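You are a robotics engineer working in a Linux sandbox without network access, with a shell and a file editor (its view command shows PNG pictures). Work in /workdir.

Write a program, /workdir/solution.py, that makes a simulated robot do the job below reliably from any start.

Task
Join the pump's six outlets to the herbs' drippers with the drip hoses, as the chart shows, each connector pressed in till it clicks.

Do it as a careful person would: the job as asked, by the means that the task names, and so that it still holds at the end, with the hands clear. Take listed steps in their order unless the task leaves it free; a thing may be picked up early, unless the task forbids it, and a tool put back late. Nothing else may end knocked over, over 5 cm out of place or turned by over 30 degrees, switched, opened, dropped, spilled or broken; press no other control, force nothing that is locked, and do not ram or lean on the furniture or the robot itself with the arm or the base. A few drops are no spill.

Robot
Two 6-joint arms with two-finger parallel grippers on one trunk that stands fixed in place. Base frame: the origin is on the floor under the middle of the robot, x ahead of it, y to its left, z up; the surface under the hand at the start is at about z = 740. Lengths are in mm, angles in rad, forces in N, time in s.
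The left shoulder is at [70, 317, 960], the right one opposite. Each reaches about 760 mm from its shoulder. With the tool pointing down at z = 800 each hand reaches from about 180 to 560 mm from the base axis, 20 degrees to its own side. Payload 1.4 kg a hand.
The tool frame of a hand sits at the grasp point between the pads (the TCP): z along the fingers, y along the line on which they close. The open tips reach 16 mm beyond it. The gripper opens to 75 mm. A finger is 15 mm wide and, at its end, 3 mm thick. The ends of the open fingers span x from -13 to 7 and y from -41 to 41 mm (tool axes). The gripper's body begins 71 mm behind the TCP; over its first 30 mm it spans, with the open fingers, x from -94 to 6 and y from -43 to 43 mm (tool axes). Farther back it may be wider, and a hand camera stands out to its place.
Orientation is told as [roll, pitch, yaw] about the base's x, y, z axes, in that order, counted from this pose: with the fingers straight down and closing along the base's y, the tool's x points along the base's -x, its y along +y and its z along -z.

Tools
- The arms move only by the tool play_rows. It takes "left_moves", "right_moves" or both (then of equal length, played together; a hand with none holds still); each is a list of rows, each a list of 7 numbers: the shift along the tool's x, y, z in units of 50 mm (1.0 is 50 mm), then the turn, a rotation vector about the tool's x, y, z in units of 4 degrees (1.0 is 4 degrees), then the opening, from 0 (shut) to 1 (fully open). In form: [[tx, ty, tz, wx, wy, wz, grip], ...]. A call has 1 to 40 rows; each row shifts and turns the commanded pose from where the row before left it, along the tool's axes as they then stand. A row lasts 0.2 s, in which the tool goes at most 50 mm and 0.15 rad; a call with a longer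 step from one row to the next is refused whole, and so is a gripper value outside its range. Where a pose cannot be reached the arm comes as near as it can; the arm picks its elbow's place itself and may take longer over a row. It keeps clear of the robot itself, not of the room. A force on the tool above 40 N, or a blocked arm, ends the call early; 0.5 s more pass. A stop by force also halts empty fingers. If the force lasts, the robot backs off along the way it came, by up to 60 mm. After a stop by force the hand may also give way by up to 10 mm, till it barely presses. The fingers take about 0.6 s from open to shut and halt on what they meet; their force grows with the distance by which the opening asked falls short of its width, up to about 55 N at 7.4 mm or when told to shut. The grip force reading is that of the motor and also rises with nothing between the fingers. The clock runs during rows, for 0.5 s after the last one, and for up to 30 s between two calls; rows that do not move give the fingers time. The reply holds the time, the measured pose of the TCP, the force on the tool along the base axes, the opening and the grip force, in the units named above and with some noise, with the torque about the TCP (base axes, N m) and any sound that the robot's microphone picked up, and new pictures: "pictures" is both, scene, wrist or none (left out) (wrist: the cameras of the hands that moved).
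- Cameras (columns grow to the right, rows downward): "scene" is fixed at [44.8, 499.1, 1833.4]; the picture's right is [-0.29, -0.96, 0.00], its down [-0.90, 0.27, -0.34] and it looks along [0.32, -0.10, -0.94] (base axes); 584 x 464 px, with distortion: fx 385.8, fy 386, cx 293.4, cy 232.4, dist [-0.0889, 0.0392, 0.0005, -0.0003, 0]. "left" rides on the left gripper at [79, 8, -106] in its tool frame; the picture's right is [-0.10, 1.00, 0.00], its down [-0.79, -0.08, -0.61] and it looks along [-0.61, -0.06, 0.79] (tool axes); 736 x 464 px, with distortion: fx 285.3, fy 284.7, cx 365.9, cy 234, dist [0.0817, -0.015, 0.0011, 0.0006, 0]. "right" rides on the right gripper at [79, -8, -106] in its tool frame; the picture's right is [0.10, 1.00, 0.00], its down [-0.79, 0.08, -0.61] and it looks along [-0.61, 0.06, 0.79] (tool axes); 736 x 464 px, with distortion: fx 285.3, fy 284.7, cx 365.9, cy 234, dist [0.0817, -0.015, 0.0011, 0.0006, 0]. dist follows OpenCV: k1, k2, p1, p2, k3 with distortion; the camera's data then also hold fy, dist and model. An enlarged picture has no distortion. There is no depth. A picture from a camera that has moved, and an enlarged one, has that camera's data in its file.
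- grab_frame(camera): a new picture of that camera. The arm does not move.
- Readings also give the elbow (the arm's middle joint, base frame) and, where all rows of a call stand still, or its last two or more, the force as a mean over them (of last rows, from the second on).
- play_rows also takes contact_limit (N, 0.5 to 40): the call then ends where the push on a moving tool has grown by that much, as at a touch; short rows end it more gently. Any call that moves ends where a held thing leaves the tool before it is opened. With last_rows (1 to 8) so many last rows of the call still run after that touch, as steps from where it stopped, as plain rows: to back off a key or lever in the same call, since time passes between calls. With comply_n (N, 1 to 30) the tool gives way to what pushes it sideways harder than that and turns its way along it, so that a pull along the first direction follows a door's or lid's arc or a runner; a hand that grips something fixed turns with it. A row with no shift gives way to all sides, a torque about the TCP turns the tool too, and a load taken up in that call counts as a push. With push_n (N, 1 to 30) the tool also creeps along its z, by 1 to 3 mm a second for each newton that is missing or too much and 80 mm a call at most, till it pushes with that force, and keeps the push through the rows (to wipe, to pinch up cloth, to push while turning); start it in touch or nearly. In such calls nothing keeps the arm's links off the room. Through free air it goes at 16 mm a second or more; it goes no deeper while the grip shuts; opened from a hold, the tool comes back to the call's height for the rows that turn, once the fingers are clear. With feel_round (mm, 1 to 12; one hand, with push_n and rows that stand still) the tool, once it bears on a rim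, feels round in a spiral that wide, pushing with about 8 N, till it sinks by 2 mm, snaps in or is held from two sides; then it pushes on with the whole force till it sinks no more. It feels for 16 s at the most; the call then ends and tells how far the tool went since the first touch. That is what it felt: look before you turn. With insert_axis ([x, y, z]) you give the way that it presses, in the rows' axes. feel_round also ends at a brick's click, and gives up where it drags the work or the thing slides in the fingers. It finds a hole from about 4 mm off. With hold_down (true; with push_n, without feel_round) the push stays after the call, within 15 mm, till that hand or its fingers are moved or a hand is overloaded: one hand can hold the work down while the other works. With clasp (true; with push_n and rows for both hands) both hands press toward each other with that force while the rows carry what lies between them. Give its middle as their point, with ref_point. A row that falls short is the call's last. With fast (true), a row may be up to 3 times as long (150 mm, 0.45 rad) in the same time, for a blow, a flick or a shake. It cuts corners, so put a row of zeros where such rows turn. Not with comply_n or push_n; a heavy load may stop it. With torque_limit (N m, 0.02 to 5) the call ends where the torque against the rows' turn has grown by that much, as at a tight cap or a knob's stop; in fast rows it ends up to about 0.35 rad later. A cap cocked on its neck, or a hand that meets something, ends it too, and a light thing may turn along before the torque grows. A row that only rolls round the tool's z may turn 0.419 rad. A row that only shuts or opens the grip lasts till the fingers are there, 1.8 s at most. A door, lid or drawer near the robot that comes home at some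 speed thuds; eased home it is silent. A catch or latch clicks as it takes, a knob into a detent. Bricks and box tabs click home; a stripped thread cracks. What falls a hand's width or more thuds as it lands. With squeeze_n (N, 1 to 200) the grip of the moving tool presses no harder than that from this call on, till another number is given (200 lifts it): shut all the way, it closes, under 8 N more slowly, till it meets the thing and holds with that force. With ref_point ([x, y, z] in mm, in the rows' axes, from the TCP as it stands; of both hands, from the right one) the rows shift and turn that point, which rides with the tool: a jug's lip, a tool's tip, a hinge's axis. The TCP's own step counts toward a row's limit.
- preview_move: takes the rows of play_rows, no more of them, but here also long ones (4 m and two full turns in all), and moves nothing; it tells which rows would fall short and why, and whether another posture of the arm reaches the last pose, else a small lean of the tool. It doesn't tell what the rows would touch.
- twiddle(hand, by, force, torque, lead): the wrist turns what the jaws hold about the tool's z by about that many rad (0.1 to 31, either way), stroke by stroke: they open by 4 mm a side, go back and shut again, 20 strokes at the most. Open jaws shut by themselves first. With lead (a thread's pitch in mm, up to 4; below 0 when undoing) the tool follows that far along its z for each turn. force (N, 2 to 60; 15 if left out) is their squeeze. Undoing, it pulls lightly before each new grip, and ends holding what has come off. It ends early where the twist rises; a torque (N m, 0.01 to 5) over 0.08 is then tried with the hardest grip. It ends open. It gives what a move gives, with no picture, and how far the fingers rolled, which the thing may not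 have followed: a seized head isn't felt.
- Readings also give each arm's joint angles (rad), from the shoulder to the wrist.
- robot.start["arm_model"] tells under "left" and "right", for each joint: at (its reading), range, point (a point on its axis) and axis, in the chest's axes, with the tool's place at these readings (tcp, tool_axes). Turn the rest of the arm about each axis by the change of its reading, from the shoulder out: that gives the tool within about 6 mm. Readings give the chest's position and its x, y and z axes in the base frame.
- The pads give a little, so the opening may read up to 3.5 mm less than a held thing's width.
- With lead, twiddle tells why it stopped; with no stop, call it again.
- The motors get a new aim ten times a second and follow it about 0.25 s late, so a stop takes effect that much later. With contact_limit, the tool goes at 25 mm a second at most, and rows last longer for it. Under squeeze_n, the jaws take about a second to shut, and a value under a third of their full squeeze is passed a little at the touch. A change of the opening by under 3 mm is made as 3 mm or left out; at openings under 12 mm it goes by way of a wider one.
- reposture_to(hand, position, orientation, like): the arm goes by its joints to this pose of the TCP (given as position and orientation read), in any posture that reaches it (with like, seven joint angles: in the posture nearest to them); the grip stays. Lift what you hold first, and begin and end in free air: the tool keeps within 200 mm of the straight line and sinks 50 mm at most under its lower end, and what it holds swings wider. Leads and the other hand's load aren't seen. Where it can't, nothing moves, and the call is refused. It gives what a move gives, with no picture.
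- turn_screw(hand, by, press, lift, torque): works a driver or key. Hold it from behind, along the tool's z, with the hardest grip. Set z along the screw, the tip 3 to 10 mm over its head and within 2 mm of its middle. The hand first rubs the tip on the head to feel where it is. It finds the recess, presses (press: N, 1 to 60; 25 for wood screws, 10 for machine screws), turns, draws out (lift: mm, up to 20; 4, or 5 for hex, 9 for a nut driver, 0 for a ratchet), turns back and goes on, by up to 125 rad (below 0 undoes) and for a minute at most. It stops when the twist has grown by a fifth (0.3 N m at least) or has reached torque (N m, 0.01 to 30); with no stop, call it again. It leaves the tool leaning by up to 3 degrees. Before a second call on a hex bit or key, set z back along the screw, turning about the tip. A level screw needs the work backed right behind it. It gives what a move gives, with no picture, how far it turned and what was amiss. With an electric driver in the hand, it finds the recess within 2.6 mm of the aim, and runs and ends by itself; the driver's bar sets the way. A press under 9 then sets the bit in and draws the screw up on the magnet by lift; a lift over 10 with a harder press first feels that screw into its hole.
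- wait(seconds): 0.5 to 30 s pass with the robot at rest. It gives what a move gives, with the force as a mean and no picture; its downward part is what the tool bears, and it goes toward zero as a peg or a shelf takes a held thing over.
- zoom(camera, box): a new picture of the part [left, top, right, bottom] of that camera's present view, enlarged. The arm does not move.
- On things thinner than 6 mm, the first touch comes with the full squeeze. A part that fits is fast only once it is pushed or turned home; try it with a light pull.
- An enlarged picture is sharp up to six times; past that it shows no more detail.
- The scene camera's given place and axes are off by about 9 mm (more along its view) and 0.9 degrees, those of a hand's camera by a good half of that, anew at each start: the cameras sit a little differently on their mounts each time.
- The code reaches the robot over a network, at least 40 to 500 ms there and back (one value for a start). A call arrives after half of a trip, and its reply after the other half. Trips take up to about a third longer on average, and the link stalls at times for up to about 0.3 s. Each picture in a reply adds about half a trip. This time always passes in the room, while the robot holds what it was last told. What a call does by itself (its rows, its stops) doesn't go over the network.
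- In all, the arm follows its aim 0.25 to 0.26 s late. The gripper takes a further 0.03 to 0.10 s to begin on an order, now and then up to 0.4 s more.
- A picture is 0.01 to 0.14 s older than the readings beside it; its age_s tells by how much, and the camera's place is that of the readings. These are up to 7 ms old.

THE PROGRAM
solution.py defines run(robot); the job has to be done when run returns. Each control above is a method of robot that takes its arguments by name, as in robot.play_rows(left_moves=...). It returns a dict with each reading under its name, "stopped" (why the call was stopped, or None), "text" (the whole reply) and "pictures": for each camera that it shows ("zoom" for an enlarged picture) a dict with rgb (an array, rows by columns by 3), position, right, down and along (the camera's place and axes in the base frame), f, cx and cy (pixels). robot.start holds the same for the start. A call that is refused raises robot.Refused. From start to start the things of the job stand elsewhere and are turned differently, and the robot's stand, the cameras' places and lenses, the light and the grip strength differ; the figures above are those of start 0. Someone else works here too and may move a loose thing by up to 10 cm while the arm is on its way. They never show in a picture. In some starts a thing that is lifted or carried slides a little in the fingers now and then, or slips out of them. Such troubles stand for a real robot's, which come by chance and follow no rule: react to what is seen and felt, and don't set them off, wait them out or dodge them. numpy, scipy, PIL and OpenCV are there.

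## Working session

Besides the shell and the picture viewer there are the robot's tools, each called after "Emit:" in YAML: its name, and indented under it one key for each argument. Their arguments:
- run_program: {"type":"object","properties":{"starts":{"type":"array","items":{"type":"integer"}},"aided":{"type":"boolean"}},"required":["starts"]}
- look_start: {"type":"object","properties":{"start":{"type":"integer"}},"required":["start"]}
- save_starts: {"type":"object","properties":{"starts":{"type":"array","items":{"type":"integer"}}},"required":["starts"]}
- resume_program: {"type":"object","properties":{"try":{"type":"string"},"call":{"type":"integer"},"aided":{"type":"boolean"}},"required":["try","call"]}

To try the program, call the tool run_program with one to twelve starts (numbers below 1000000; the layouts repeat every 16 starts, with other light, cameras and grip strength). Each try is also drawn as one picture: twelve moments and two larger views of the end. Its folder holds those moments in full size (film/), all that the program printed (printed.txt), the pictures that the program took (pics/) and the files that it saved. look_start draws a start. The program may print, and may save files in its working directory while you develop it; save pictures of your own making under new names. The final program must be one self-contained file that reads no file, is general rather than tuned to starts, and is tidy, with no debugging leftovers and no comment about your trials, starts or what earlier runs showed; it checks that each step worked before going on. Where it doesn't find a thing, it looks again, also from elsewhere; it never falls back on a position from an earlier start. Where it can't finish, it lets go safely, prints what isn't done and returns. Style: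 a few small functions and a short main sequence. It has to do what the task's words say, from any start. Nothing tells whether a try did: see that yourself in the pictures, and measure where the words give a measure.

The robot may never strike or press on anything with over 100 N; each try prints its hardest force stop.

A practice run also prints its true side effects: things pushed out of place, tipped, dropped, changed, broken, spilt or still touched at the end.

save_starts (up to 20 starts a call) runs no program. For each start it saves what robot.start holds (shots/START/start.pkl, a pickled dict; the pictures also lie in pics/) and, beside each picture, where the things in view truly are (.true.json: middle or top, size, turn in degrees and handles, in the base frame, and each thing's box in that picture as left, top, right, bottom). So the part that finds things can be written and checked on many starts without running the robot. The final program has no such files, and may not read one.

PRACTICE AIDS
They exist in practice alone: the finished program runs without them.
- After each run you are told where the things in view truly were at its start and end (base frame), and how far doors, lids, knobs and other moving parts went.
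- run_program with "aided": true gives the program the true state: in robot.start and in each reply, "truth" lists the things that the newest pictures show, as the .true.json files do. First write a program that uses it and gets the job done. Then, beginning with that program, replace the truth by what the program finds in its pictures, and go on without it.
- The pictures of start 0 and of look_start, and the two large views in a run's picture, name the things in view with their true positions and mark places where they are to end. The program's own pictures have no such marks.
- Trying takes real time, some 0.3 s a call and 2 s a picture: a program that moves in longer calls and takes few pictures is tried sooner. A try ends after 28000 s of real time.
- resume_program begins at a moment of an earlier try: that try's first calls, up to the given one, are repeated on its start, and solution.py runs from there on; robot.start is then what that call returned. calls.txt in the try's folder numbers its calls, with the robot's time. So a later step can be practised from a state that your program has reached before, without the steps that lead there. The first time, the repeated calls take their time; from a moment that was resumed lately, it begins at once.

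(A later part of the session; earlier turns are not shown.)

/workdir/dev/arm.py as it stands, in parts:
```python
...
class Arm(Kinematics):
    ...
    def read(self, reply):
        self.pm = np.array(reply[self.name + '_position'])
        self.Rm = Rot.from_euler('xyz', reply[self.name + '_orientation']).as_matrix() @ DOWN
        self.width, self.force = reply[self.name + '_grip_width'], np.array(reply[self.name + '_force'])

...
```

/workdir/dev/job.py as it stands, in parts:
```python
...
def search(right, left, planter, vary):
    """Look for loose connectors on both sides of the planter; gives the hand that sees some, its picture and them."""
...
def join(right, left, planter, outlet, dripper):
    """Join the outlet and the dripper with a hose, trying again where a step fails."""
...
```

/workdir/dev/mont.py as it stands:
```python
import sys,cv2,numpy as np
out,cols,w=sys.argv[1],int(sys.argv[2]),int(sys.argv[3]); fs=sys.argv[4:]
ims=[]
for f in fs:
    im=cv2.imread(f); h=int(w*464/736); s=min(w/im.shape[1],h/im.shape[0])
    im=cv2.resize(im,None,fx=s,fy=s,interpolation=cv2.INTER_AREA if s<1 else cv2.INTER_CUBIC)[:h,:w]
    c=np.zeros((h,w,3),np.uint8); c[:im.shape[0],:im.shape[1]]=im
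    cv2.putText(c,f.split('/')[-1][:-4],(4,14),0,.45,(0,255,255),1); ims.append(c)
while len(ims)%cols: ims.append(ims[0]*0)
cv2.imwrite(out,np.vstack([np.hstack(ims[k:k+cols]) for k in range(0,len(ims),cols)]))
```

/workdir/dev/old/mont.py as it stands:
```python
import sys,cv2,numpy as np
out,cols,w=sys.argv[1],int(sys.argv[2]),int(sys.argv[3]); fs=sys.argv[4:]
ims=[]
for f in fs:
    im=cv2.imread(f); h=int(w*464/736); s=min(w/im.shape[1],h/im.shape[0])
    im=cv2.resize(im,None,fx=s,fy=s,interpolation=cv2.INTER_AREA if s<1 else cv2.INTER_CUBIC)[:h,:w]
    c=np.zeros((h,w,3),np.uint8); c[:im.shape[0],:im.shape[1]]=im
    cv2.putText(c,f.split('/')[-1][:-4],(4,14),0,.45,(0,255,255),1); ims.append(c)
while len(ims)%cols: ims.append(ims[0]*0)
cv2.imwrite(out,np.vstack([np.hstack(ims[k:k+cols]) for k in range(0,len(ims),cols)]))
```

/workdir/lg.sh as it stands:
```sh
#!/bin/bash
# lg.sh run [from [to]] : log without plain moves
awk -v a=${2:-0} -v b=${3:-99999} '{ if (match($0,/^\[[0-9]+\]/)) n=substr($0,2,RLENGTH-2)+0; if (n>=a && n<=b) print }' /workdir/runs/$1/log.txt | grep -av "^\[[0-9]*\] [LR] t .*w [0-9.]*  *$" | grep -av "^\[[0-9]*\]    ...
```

```bash
cd /workdir
W=150 ./lg.sh 049_start242 985 1040 | grep -av "fit \[" | head -50; echo; W=150 ./lg.sh 049_start226 370 470 | grep -av "fit \[\|poke from" | head -60
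```

```text
[990] held (([ 2.75, 0.11, 23.83]), ([0.3 , 0. , 0.95])) 0.5135967938136331
[990] socket [372.72 154.45 823.2 ] [ 2.71 -2.07 0.27] 0.9079520005284847
[992] held (([ 2.73, 0.18, 23.58]), ([ 0.3 , -0.01, 0.95])) 0.4626787388974012
[992] socket [375.43 152.37 823.47] [-1.16 0.28 -0.12] 0.827564385489105
[996] poke from [0.16 0.28 0.5 ] [-0.8 0.1 3.2]
[997] poke to 8 2.5 [-2.6 0.5 10.3] 
[1001] poke to 16 10.0 [-3.6 1.1 21.7] 
[1002] wiggled [-1.2 -1.9 20.4] 
[1002] poke to 16 10.0 [-1.2 -1.9 20.4] 
[1004] poke rest -1.3 [ 0.2 -1.2 2.4]
[1004] regrip above mouth 11.873671867954961
[1006] clasp rear (([ 3.55, 0.48, 23.26]), ([0.31, 0.01, 0.95]))
[1012] poke to 18 12.5 [-3.3 0.5 24.1] 
[1013] wiggled [-1.9 0.8 24. ] 
[1013] poke to 18 12.5 [-1.9 0.8 24. ] 
[1015] poke rest 0.5 [-0.4 1.5 1. ]
[1015] regrip above mouth 11.552499450557942
[1017] clasp rear (([ 3.5 , 0.37, 23.58]), ([0.31, 0. , 0.95]))
[1019] TROUBLE the left hand missed the rear of a connector advance>plug_first_end>plug_in>seat>clasp
[1033] clasp rear (([ 4.46, 0.45, 24.3 ]), ([ 0.31, -0.01, 0.95]))
[1036] R t 1582.8 5 cmd [257.4 -92.6 915.8] err [10.2 15.5 -4.4] [ 0.2 0.1 -0. ] F [ 1.1 1.5 -1.6] w 21.6 ['right hand: row 5 (row 5: joint 3 at its e
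[1036] TROUBLE the right hand fell short advance>hand_over>route>play

[374] poke to 8 7.5 [-3.3 -0.8 12.1] 
[375] held (([-3.46, -0.09, 17.61]), ([ 0.26, -0.03, 0.97])) 0.21548538828055602
[375] poke missed [ 1.19 0.45 -4.32] [ 1.19 0.45 -4.32] [1.21 3.57 0. ] 0.6208213673454444
[383] poke to 8 7.5 [-1.7 1.1 16.8] 
[384] held (([-3.97, -0.45, 17.67]), ([ 0.25, -0.03, 0.97])) 0.26056887541485696
[384] poke missed [ 0.44 -0.59 -2.02] [ 0.53 -0.14 -2.49] [-0.82 -3.26 0. ] 0.608821463551236
[391] poke to 8 5.0 [-3.1 -0.1 10. ] 
[392] held (([-3.59, -0.21, 17.79]), ([ 0.26, -0.03, 0.97])) 0.27094215454636955
[392] poke missed [-0.11 0.13 -2. ] [-0.51 0.03 -2.25] [1.56 5.81 0. ] 0.5689508173776013
[398] poke to 8 5.0 [-1. -0.5 12.9] 
[399] held (([-4.15, 0.06, 17.31]), ([ 0.26, -0.03, 0.97])) 0.27298417694686333
[399] poke missed [ 0.24 0.03 -2.72] [ 0.26 0.49 -2.09] [-0.89 -5.03 0. ] 0.6033986611200868
[406] poke to 8 5.0 [-2.1 -0.5 11.1] 
[407] held (([-4. , -0.15, 17.22]), ([ 0.26, -0.03, 0.96])) 0.28115740483215934
[407] poke missed [-0.34 -0.13 -2.06] [-0.37 -0.39 -2.03] [0.96 5.07 0. ] 0.580222922750863
[414] poke to 8 5.0 [-2.9 0.4 11. ] 
[415] held (([-5.09, 0.03, 16.03]), ([ 0.28, -0.04, 0.96])) 0.21659628012392795
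[415] poke missed [-0.17 0.23 -3.1 ] [-0.17 0.23 -3.1 ] [-0.44 -5.14 0. ] 0.5778146041119692
[416] TROUBLE a pin did not find its hole advance>plug_second_end>plug_in>find_hole
[424] held (([-4.77, -0.16, 19.22]), ([ 0.23, -0.03, 0.97])) 0.4924566014469988
[424] socket [298.81 265.54 795.75] [ 2.24 -2.57 0.19] 0.9100323192780286
[426] held (([-5.11, -0.11, 20.11]), ([ 0.23, -0.03, 0.97])) 0.37388387432376124
[426] socket [301.05 262.98 795.94] [-0.69 0.51 -0.06] 0.8527363929260476
[439] poke to 8 12.5 [-3. 0.7 13.7] 
[440] held (([-4.87, -0.29, 19.9 ]), ([ 0.23, -0.04, 0.97])) 0.34352004224161575
[440] poke missed [ 0.64 -0.16 -7.22] [ 0.12 -0.58 -7.68] [0.94 5.64 0. ] 0.6175510749486921
[449] poke to 8 5.0 [-2.9 -0.3 10.8] 
[450] held (([-4.84, -0.5 , 19.95]), ([ 0.23, -0.03, 0.97])) 0.27998555499882366
[450] poke missed [ 0.15 0.12 -1.97] [ 0.25 -0.02 -2.02] [0.58 3.81 0. ] 0.6682579103110462
[456] poke to 8 5.0 [-2. -0.4 10.5] 
[457] held (([-5.22, -0.49, 19.88]), ([ 0.24, -0.02, 0.97])) 0.23302710142093735
[457] poke missed [ 0.31 -0.34 -2.57] [ 0.31 -0.34 -2.57] [-0.72 -0.72 0. ] 0.5415703222931245
[463] poke to 8 5.0 [-0.8 -0.7 9.5] 
[464] held (([-5.06, -0.24, 19.45]), ([ 0.24, -0.03, 0.97])) 0.2640452704975466
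[464] poke missed [-0.07 -0.67 -2.46] [-0.29 -0.49 -1.92] [0.46 4.75 0. ] 0.5344314868245318
```

```bash
cd /workdir; R=runs/049_start; python3 dev/mont.py tmp/m.jpg 4 400 ${R}242/d0990.jpg ${R}242/d0992.jpg $(ls ${R}226/d03[4-9]*.jpg | tail -8) ${R}226/d0407.jpg ${R}226/d0424.jpg ${R}226/d0426.jpg ${R}226/d0440.jpg ${R}226/d0450.jpg ${R}226/d0464.jpg; W=150 ./lg.sh 049_start226 330 374 | head -24
```

```text
[333] fit [388.15 183.9 995.77] [ 0.09 -0.7 -0.71] moved [-1.75 0.27 -2.04] 0.78
[338] fit [387.63 184.24 995.73] [ 0.08 -0.66 -0.74] moved [-0.52 0.34 -0.04] 0.75
[338] clasp rear (([-4.63, 0.15, 19.59]), ([0.26, 0. , 0.97]))
[345] held (([-4.11, -0.15, 19.05]), ([ 0.26, -0.03, 0.97])) 0.4641254483868657
[345] socket [298.81 265.54 795.75] [ 2.68 -2.59 0.23] 0.9188604546366819
[347] held (([-3.36, -0.1 , 18.77]), ([ 0.26, -0.03, 0.97])) 0.4811328713528344
[347] socket [301.48 262.95 795.99] [-0.75 0.03 -0.07] 0.8653103859720639
[353] poke from [-0.63 -0.17 1.02] [ 0.5 -0.7 0.5]
[357] poke to 8 10.0 [-4.8 -0.7 10.9] 
[358] held (([-3.19, 0.06, 17.89]), ([ 0.26, -0.04, 0.96])) 0.24997340806334398
[358] poke missed [ 0.66 0.44 -6.61] [ 0.66 0.44 -6.61] [0.52 5.26 0. ] 0.7098049757298825
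[364] poke from [0.1 0.24 1.33] [-0.5 -0.3 1.5]
[366] poke to 8 5.0 [-3.5 0.2 10.8] 
[367] held (([-3.39, 0.08, 18.14]), ([ 0.25, -0.03, 0.97])) 0.2722347795656877
[367] poke missed [-0.36 0.42 -2.59] [-0.63 0.46 -1.99] [1.03 3.78 0. ] 0.6622695553080237
[371] poke from [ 0.09 -0.35 1.28] [-0.7 1. 0.9]
[374] poke to 8 7.5 [-3.3 -0.8 12.1] 
```

View /workdir/tmp/m.jpg

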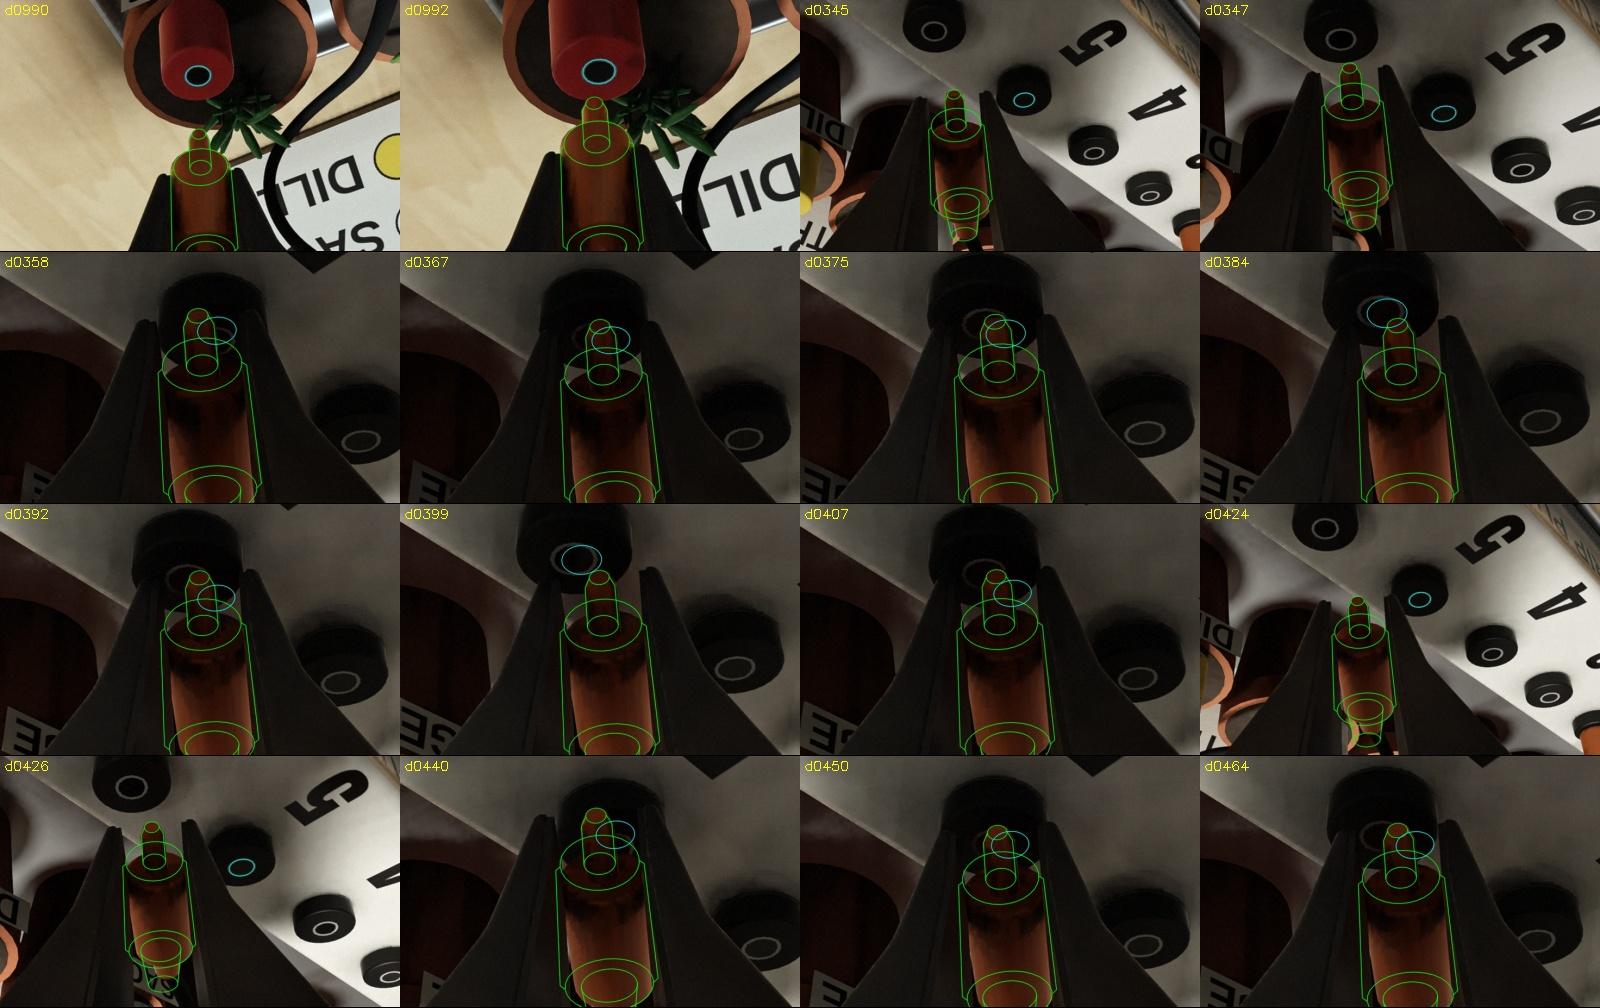

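```bash
cd /workdir; cat > dev/t50.py <<'E'
import re,glob,sys,numpy as np
def nums(s): return [float(x) for x in re.findall(r'-?\d+\.\d*(?:e-?\d+)?|-?\d+(?= )',s)]
rows=[]
for f in sorted(sum((glob.glob(f'/workdir/runs/{r}_start*/log.txt') for r in sys.argv[1:]),[])):
    L=open(f,errors='ignore').read().split('\n'); name=f.split('/')[-2]
    seq=[]; z=None; out=[]
    for l in L:
        m=re.match(r'\[(\d+)\] (.*)',l)
        if not m: continue
        n,t=int(m[1]),m[2]
        if t.startswith('L t'):
            c=nums(t.split('cmd')[1].split('err')[0]); e=nums(t.split('err')[1].split(']')[0]); z=np.add(c,e)
        elif t.startswith('socket'):
            if seq: out.append(seq); seq=[]
        elif t.startswith('poke from'):
            z0=z[2]-nums(t)[2]; seq.append(f'|{n}:' if not seq else '|')
        elif t.startswith('poke to 8 '): seq.append(f'd{z[2]-z0:.1f}'+('S' if 'snap' in t else ''))
        elif t.startswith('poke to'): seq.append(f'{z[2]-z0:.1f}'+('S' if 'snap' in t else ''))
        elif t.startswith('poke missed'): x=nums(t); seq.append(f'MISS({x[6]:.1f},{x[7]:.1f};{x[9]:.2f})')
        elif t.startswith('regrip'): seq.append(f'RG{nums(t)[0]:.1f}')
    out.append(seq)
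    for s in out:
        if s: rows.append((name[4:].replace('start',''),' '.join(s)))
plain=[r for r in rows if 'MISS' not in r[1] and 'RG' not in r[1]]
d=np.array([float(re.search(r'd(-?[\d.]+)',r[1])[1]) for r in plain])
print(len(rows),len(plain),'first-poke depth of plain successes',np.histogram(d,np.arange(-14,3))[0],'from -14')
for r in rows:
    if r not in plain: print(r[0],r[1][:170])
E
python3 dev/t50.py 045 049
```

```text
280 202 first-poke depth of plain successes [ 0  0  0  1 10 31 79 60 18  2  0  0  1  0  0  0] from -14
200 |741: d-3.1 MISS(3.0,-1.2;0.93) | d-8.3 -10.1 -12.5 RG0.1 -12.9S
200 |920: d-8.1 -9.8 -11.7 RG0.8 -14.2S
200 |970: d-8.6 -10.2 -12.5 RG-0.4 -11.7S
201 |172: d-7.5 -9.7 -11.7 RG1.1 -13.7S
201 |297: d-7.8 -10.3 -11.9 RG0.9 -14.7S
201 |429: d-8.9 -10.6 -12.0 RG0.5 -15.5S
201 |960: d-9.2 -10.4 -12.7 RG-0.7 -14.6 -15.8S
202 |591: d-7.8 -10.1 -12.2 RG0.2 -14.8S
203 |133: d-6.7 -9.3 -10.9 RG2.4 -12.9S
203 |543: d-3.4 MISS(2.0,-1.2;0.94) | d-8.0 -10.0 -12.1 RG0.0 -13.7S
203 |755: d-0.4 MISS(-0.4,0.2;0.94) | d-8.2 -13.1S
203 |930: d-6.6 -9.2 -11.8 RG0.2 -12.0S
204 |417: d-7.4 -9.3 -11.3 RG1.3 -13.5S
204 |589: d-2.6 MISS(2.4,-0.6;0.95) | d-8.6 -10.2 -12.1S
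204 |635: d-2.5 MISS(2.5,0.3;0.98) | d-7.5 -9.6 -13.2S
204 |773: d-2.4 MISS(1.9,0.6;0.90) | d-7.5 -10.1 -12.2 RG-0.4 -13.3S
204 |955: d-2.3 MISS(2.5,0.6;0.87) | d-7.5 -10.4 -13.4S
204 |1002: d-8.1 -10.0 -11.7 RG1.0 -13.9S
205 |198: d-1.5 MISS(1.9,-1.2;0.90) | d-7.9 -11.1 -14.5S
205 |953: d-3.1 MISS(1.9,-2.0;0.98) | d-9.2 -10.3 -12.7S
206 |934: d-3.7 MISS(-0.0,-3.1;0.95) | d-8.7 -11.1 -13.4S
207 |324: d0.3 MISS(-1.7,0.4;0.97) | d-7.9 -11.0 -13.4S
207 |597: d-1.0 MISS(-0.1,0.1;0.97) | d-8.5 -10.0 -13.3S
207 |757: d-0.8 MISS(-1.3,1.0;0.96) | d-7.3 -10.3 -13.5S
208 |738: d-1.8 MISS(2.3,-0.0;0.93) | d-7.7 -11.8 -14.0S
208 |911: d-3.0 MISS(2.7,-0.2;0.84) | d-8.8 -10.4 -13.8S
209 |440: d-2.5 MISS(2.1,2.6;0.98) | d-8.7 -10.7 -13.7S
209 |723: d-2.6 MISS(1.9,-0.0;0.91) | d-7.6 -11.1 -14.0S
209 |773: d-7.5 -9.5 -11.6 RG0.6 -12.7S
209 |944: d-3.4 MISS(-1.7,-1.1;0.96) | d-2.2 MISS(-2.1,0.4;0.96) | d-2.8 MISS(-2.0,1.1;0.96) | d-2.4 MISS(-1.2,0.8;0.97) | d-2.4 MISS(-2.4,1.4;0.97) | d-6.4 -10.1 -13.2S
212 |167: d-0.6 MISS(-1.1,1.4;0.89) | d-7.6 -10.3 -13.5S
212 |796: d-7.4 -9.4 -11.6 RG1.3 -9.0 -11.1S
212 |971: d-7.0 -9.7 -11.4 RG1.4 -11.3S
212 |1020: d-7.1 -10.2 -11.4 RG1.0 -12.0S
214 |401: d-0.4 MISS(-1.2,1.1;0.97) | d-7.1 -9.8 -13.4S
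214 |531: d-8.2 -10.2 -12.6 RG-0.5 -13.9S
214 |697: d-2.9 MISS(2.6,-0.2;0.95) | d-8.2 -10.4 -14.1S
214 |742: d0.9 MISS(-2.4,1.6;0.98) | d-8.0 -13.7S
214 |1347: d-9.7 -10.3 -12.9 RG-0.5 -14.3S
214 |1391: d-8.0 -10.5 -13.6 RG-0.3 -14.5S
224 |294: d-1.9 MISS(2.0,0.2;0.88) | d-8.2 -10.5 -12.9S
224 |877: d-1.8 MISS(2.9,-0.8;0.88) | d-9.0 -10.3 -13.5S
224 |927: d-3.9 MISS(1.9,-2.3;0.97) | d-8.0 -10.5 -13.1S
226 |302: d-1.1 MISS(-2.5,2.0;0.73) | d-8.7 -10.7 -13.6S
226 |353: d-6.6 MISS(0.5,5.3;0.71) | d-2.6 MISS(1.0,3.8;0.66) | d-4.3 MISS(1.2,3.6;0.62) | d-3.1 MISS(-0.8,-3.3;0.61) | d-2.0 MISS(1.6,5.8;0.57) | d-2.7 MISS(-0.9,-5.0;0.60) 
226 |434: d-7.8 MISS(0.9,5.6;0.62) | d-2.0 MISS(0.6,3.8;0.67) | d-2.6 MISS(-0.7,-0.7;0.54) | d-2.5 MISS(0.5,4.8;0.53) | d-4.8 MISS(1.3,-2.4;0.52) | d-2.0 MISS(0.8,3.8;0.57) |
226 |513: d-7.0 MISS(0.2,6.9;0.59) | d-3.0 MISS(0.6,3.6;0.68) | d-2.2 MISS(0.4,4.8;0.53) | d-4.7 MISS(0.7,-2.9;0.55) | d-2.5 MISS(-0.1,-0.4;0.55) | d-2.3 MISS(-0.1,-0.3;0.54)
226 |652: d-1.0 MISS(0.4,0.1;0.91) | d-7.0 -9.3 -11.9
226 |815: d-7.6 -9.9 -12.1 RG0.8 -12.6S
226 |978: d-1.9 MISS(0.5,-0.1;0.93) | d-1.6 MISS(-1.3,0.4;0.95) | d-8.9 -10.4 -13.5S
226 |1149: d-7.9 -9.9 -11.8 RG1.2 -13.0S
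226 |1356: d-0.4 MISS(-0.4,2.8;0.53) | d-7.9 -10.9 -14.2S
229 |199: d0.8 MISS(-1.8,-1.9;0.98) | d-8.7 -11.5 -13.7S
229 |424: d-0.5 MISS(-1.6,-0.1;0.92) | d-8.5 -12.3 -14.3S
229 |470: d0.5 MISS(-4.1,0.4;0.93) | d-5.9 -8.7 -11.7S
229 |604: d-0.3 MISS(-1.7,0.9;0.92) | d-7.4 -10.2 -12.1 RG2.0 -15.5S
229 |656: d1.1 MISS(-2.6,1.1;0.95) | d-7.9 -11.8S
229 |817: d0.5 MISS(-1.4,2.0;0.98) | d-8.7 -10.1 -13.7S
230 |686: d-3.3 MISS(2.7,-0.8;0.92) | d-9.2 -11.2 -14.4S
230 |1010: d-8.3 -10.4 -11.9 RG0.5 -13.9S
230 |1061: d-3.3 MISS(2.3,-1.3;0.96) | d-7.7 -11.4 -13.7S
231 |312: d-1.9 MISS(1.9,-0.7;0.89) | d-8.3 -10.4 -13.9S
231 |585: d-2.5 MISS(2.5,-1.5;0.93) | d-7.8 -10.4 -13.9S
231 |965: d-2.8 MISS(1.4,-1.8;0.96) | d-8.3 -9.6 -14.6S
233 |165: d-8.0 -9.8 -11.7 RG1.4 -14.4S
233 |323: d-8.3 -10.0 -13.4 RG-0.0 -14.1S
234 |486: d0.2 MISS(-1.7,0.0;0.92) | d-8.3 -13.6S
234 |649: d0.6 MISS(-1.7,0.2;0.94) | d-8.1 -13.4S
235 |141: d-7.7 -9.5 -11.3 RG1.4 -12.3S
235 |419: d-0.3 MISS(-0.1,-0.1;0.96) | d-7.5 -12.1S
235 |569: d-7.5 -9.8 -11.6 RG0.9 -14.4S
235 |613: d0.1 MISS(-0.5,-0.5;0.96) | d-7.8 -13.3S
235 |949: d-8.3 -9.3 -11.1 RG1.1 -12.1S
239 |415: d-1.6 MISS(0.2,-0.1;0.91) | d-9.0 -9.6 -13.2S
242 |496: d0.7 MISS(-3.5,-0.4;0.94) | d-8.3 -12.3S
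242 |621: d-2.0 MISS(0.4,0.1;0.94) | d-8.2 -9.7 -12.7S
242 |664: d0.2 MISS(-1.7,0.7;0.96) | d-7.3 -12.9S
242 |996: d0.1 -1.5 -1.4 RG11.9 -1.7 -2.4 RG11.6
```

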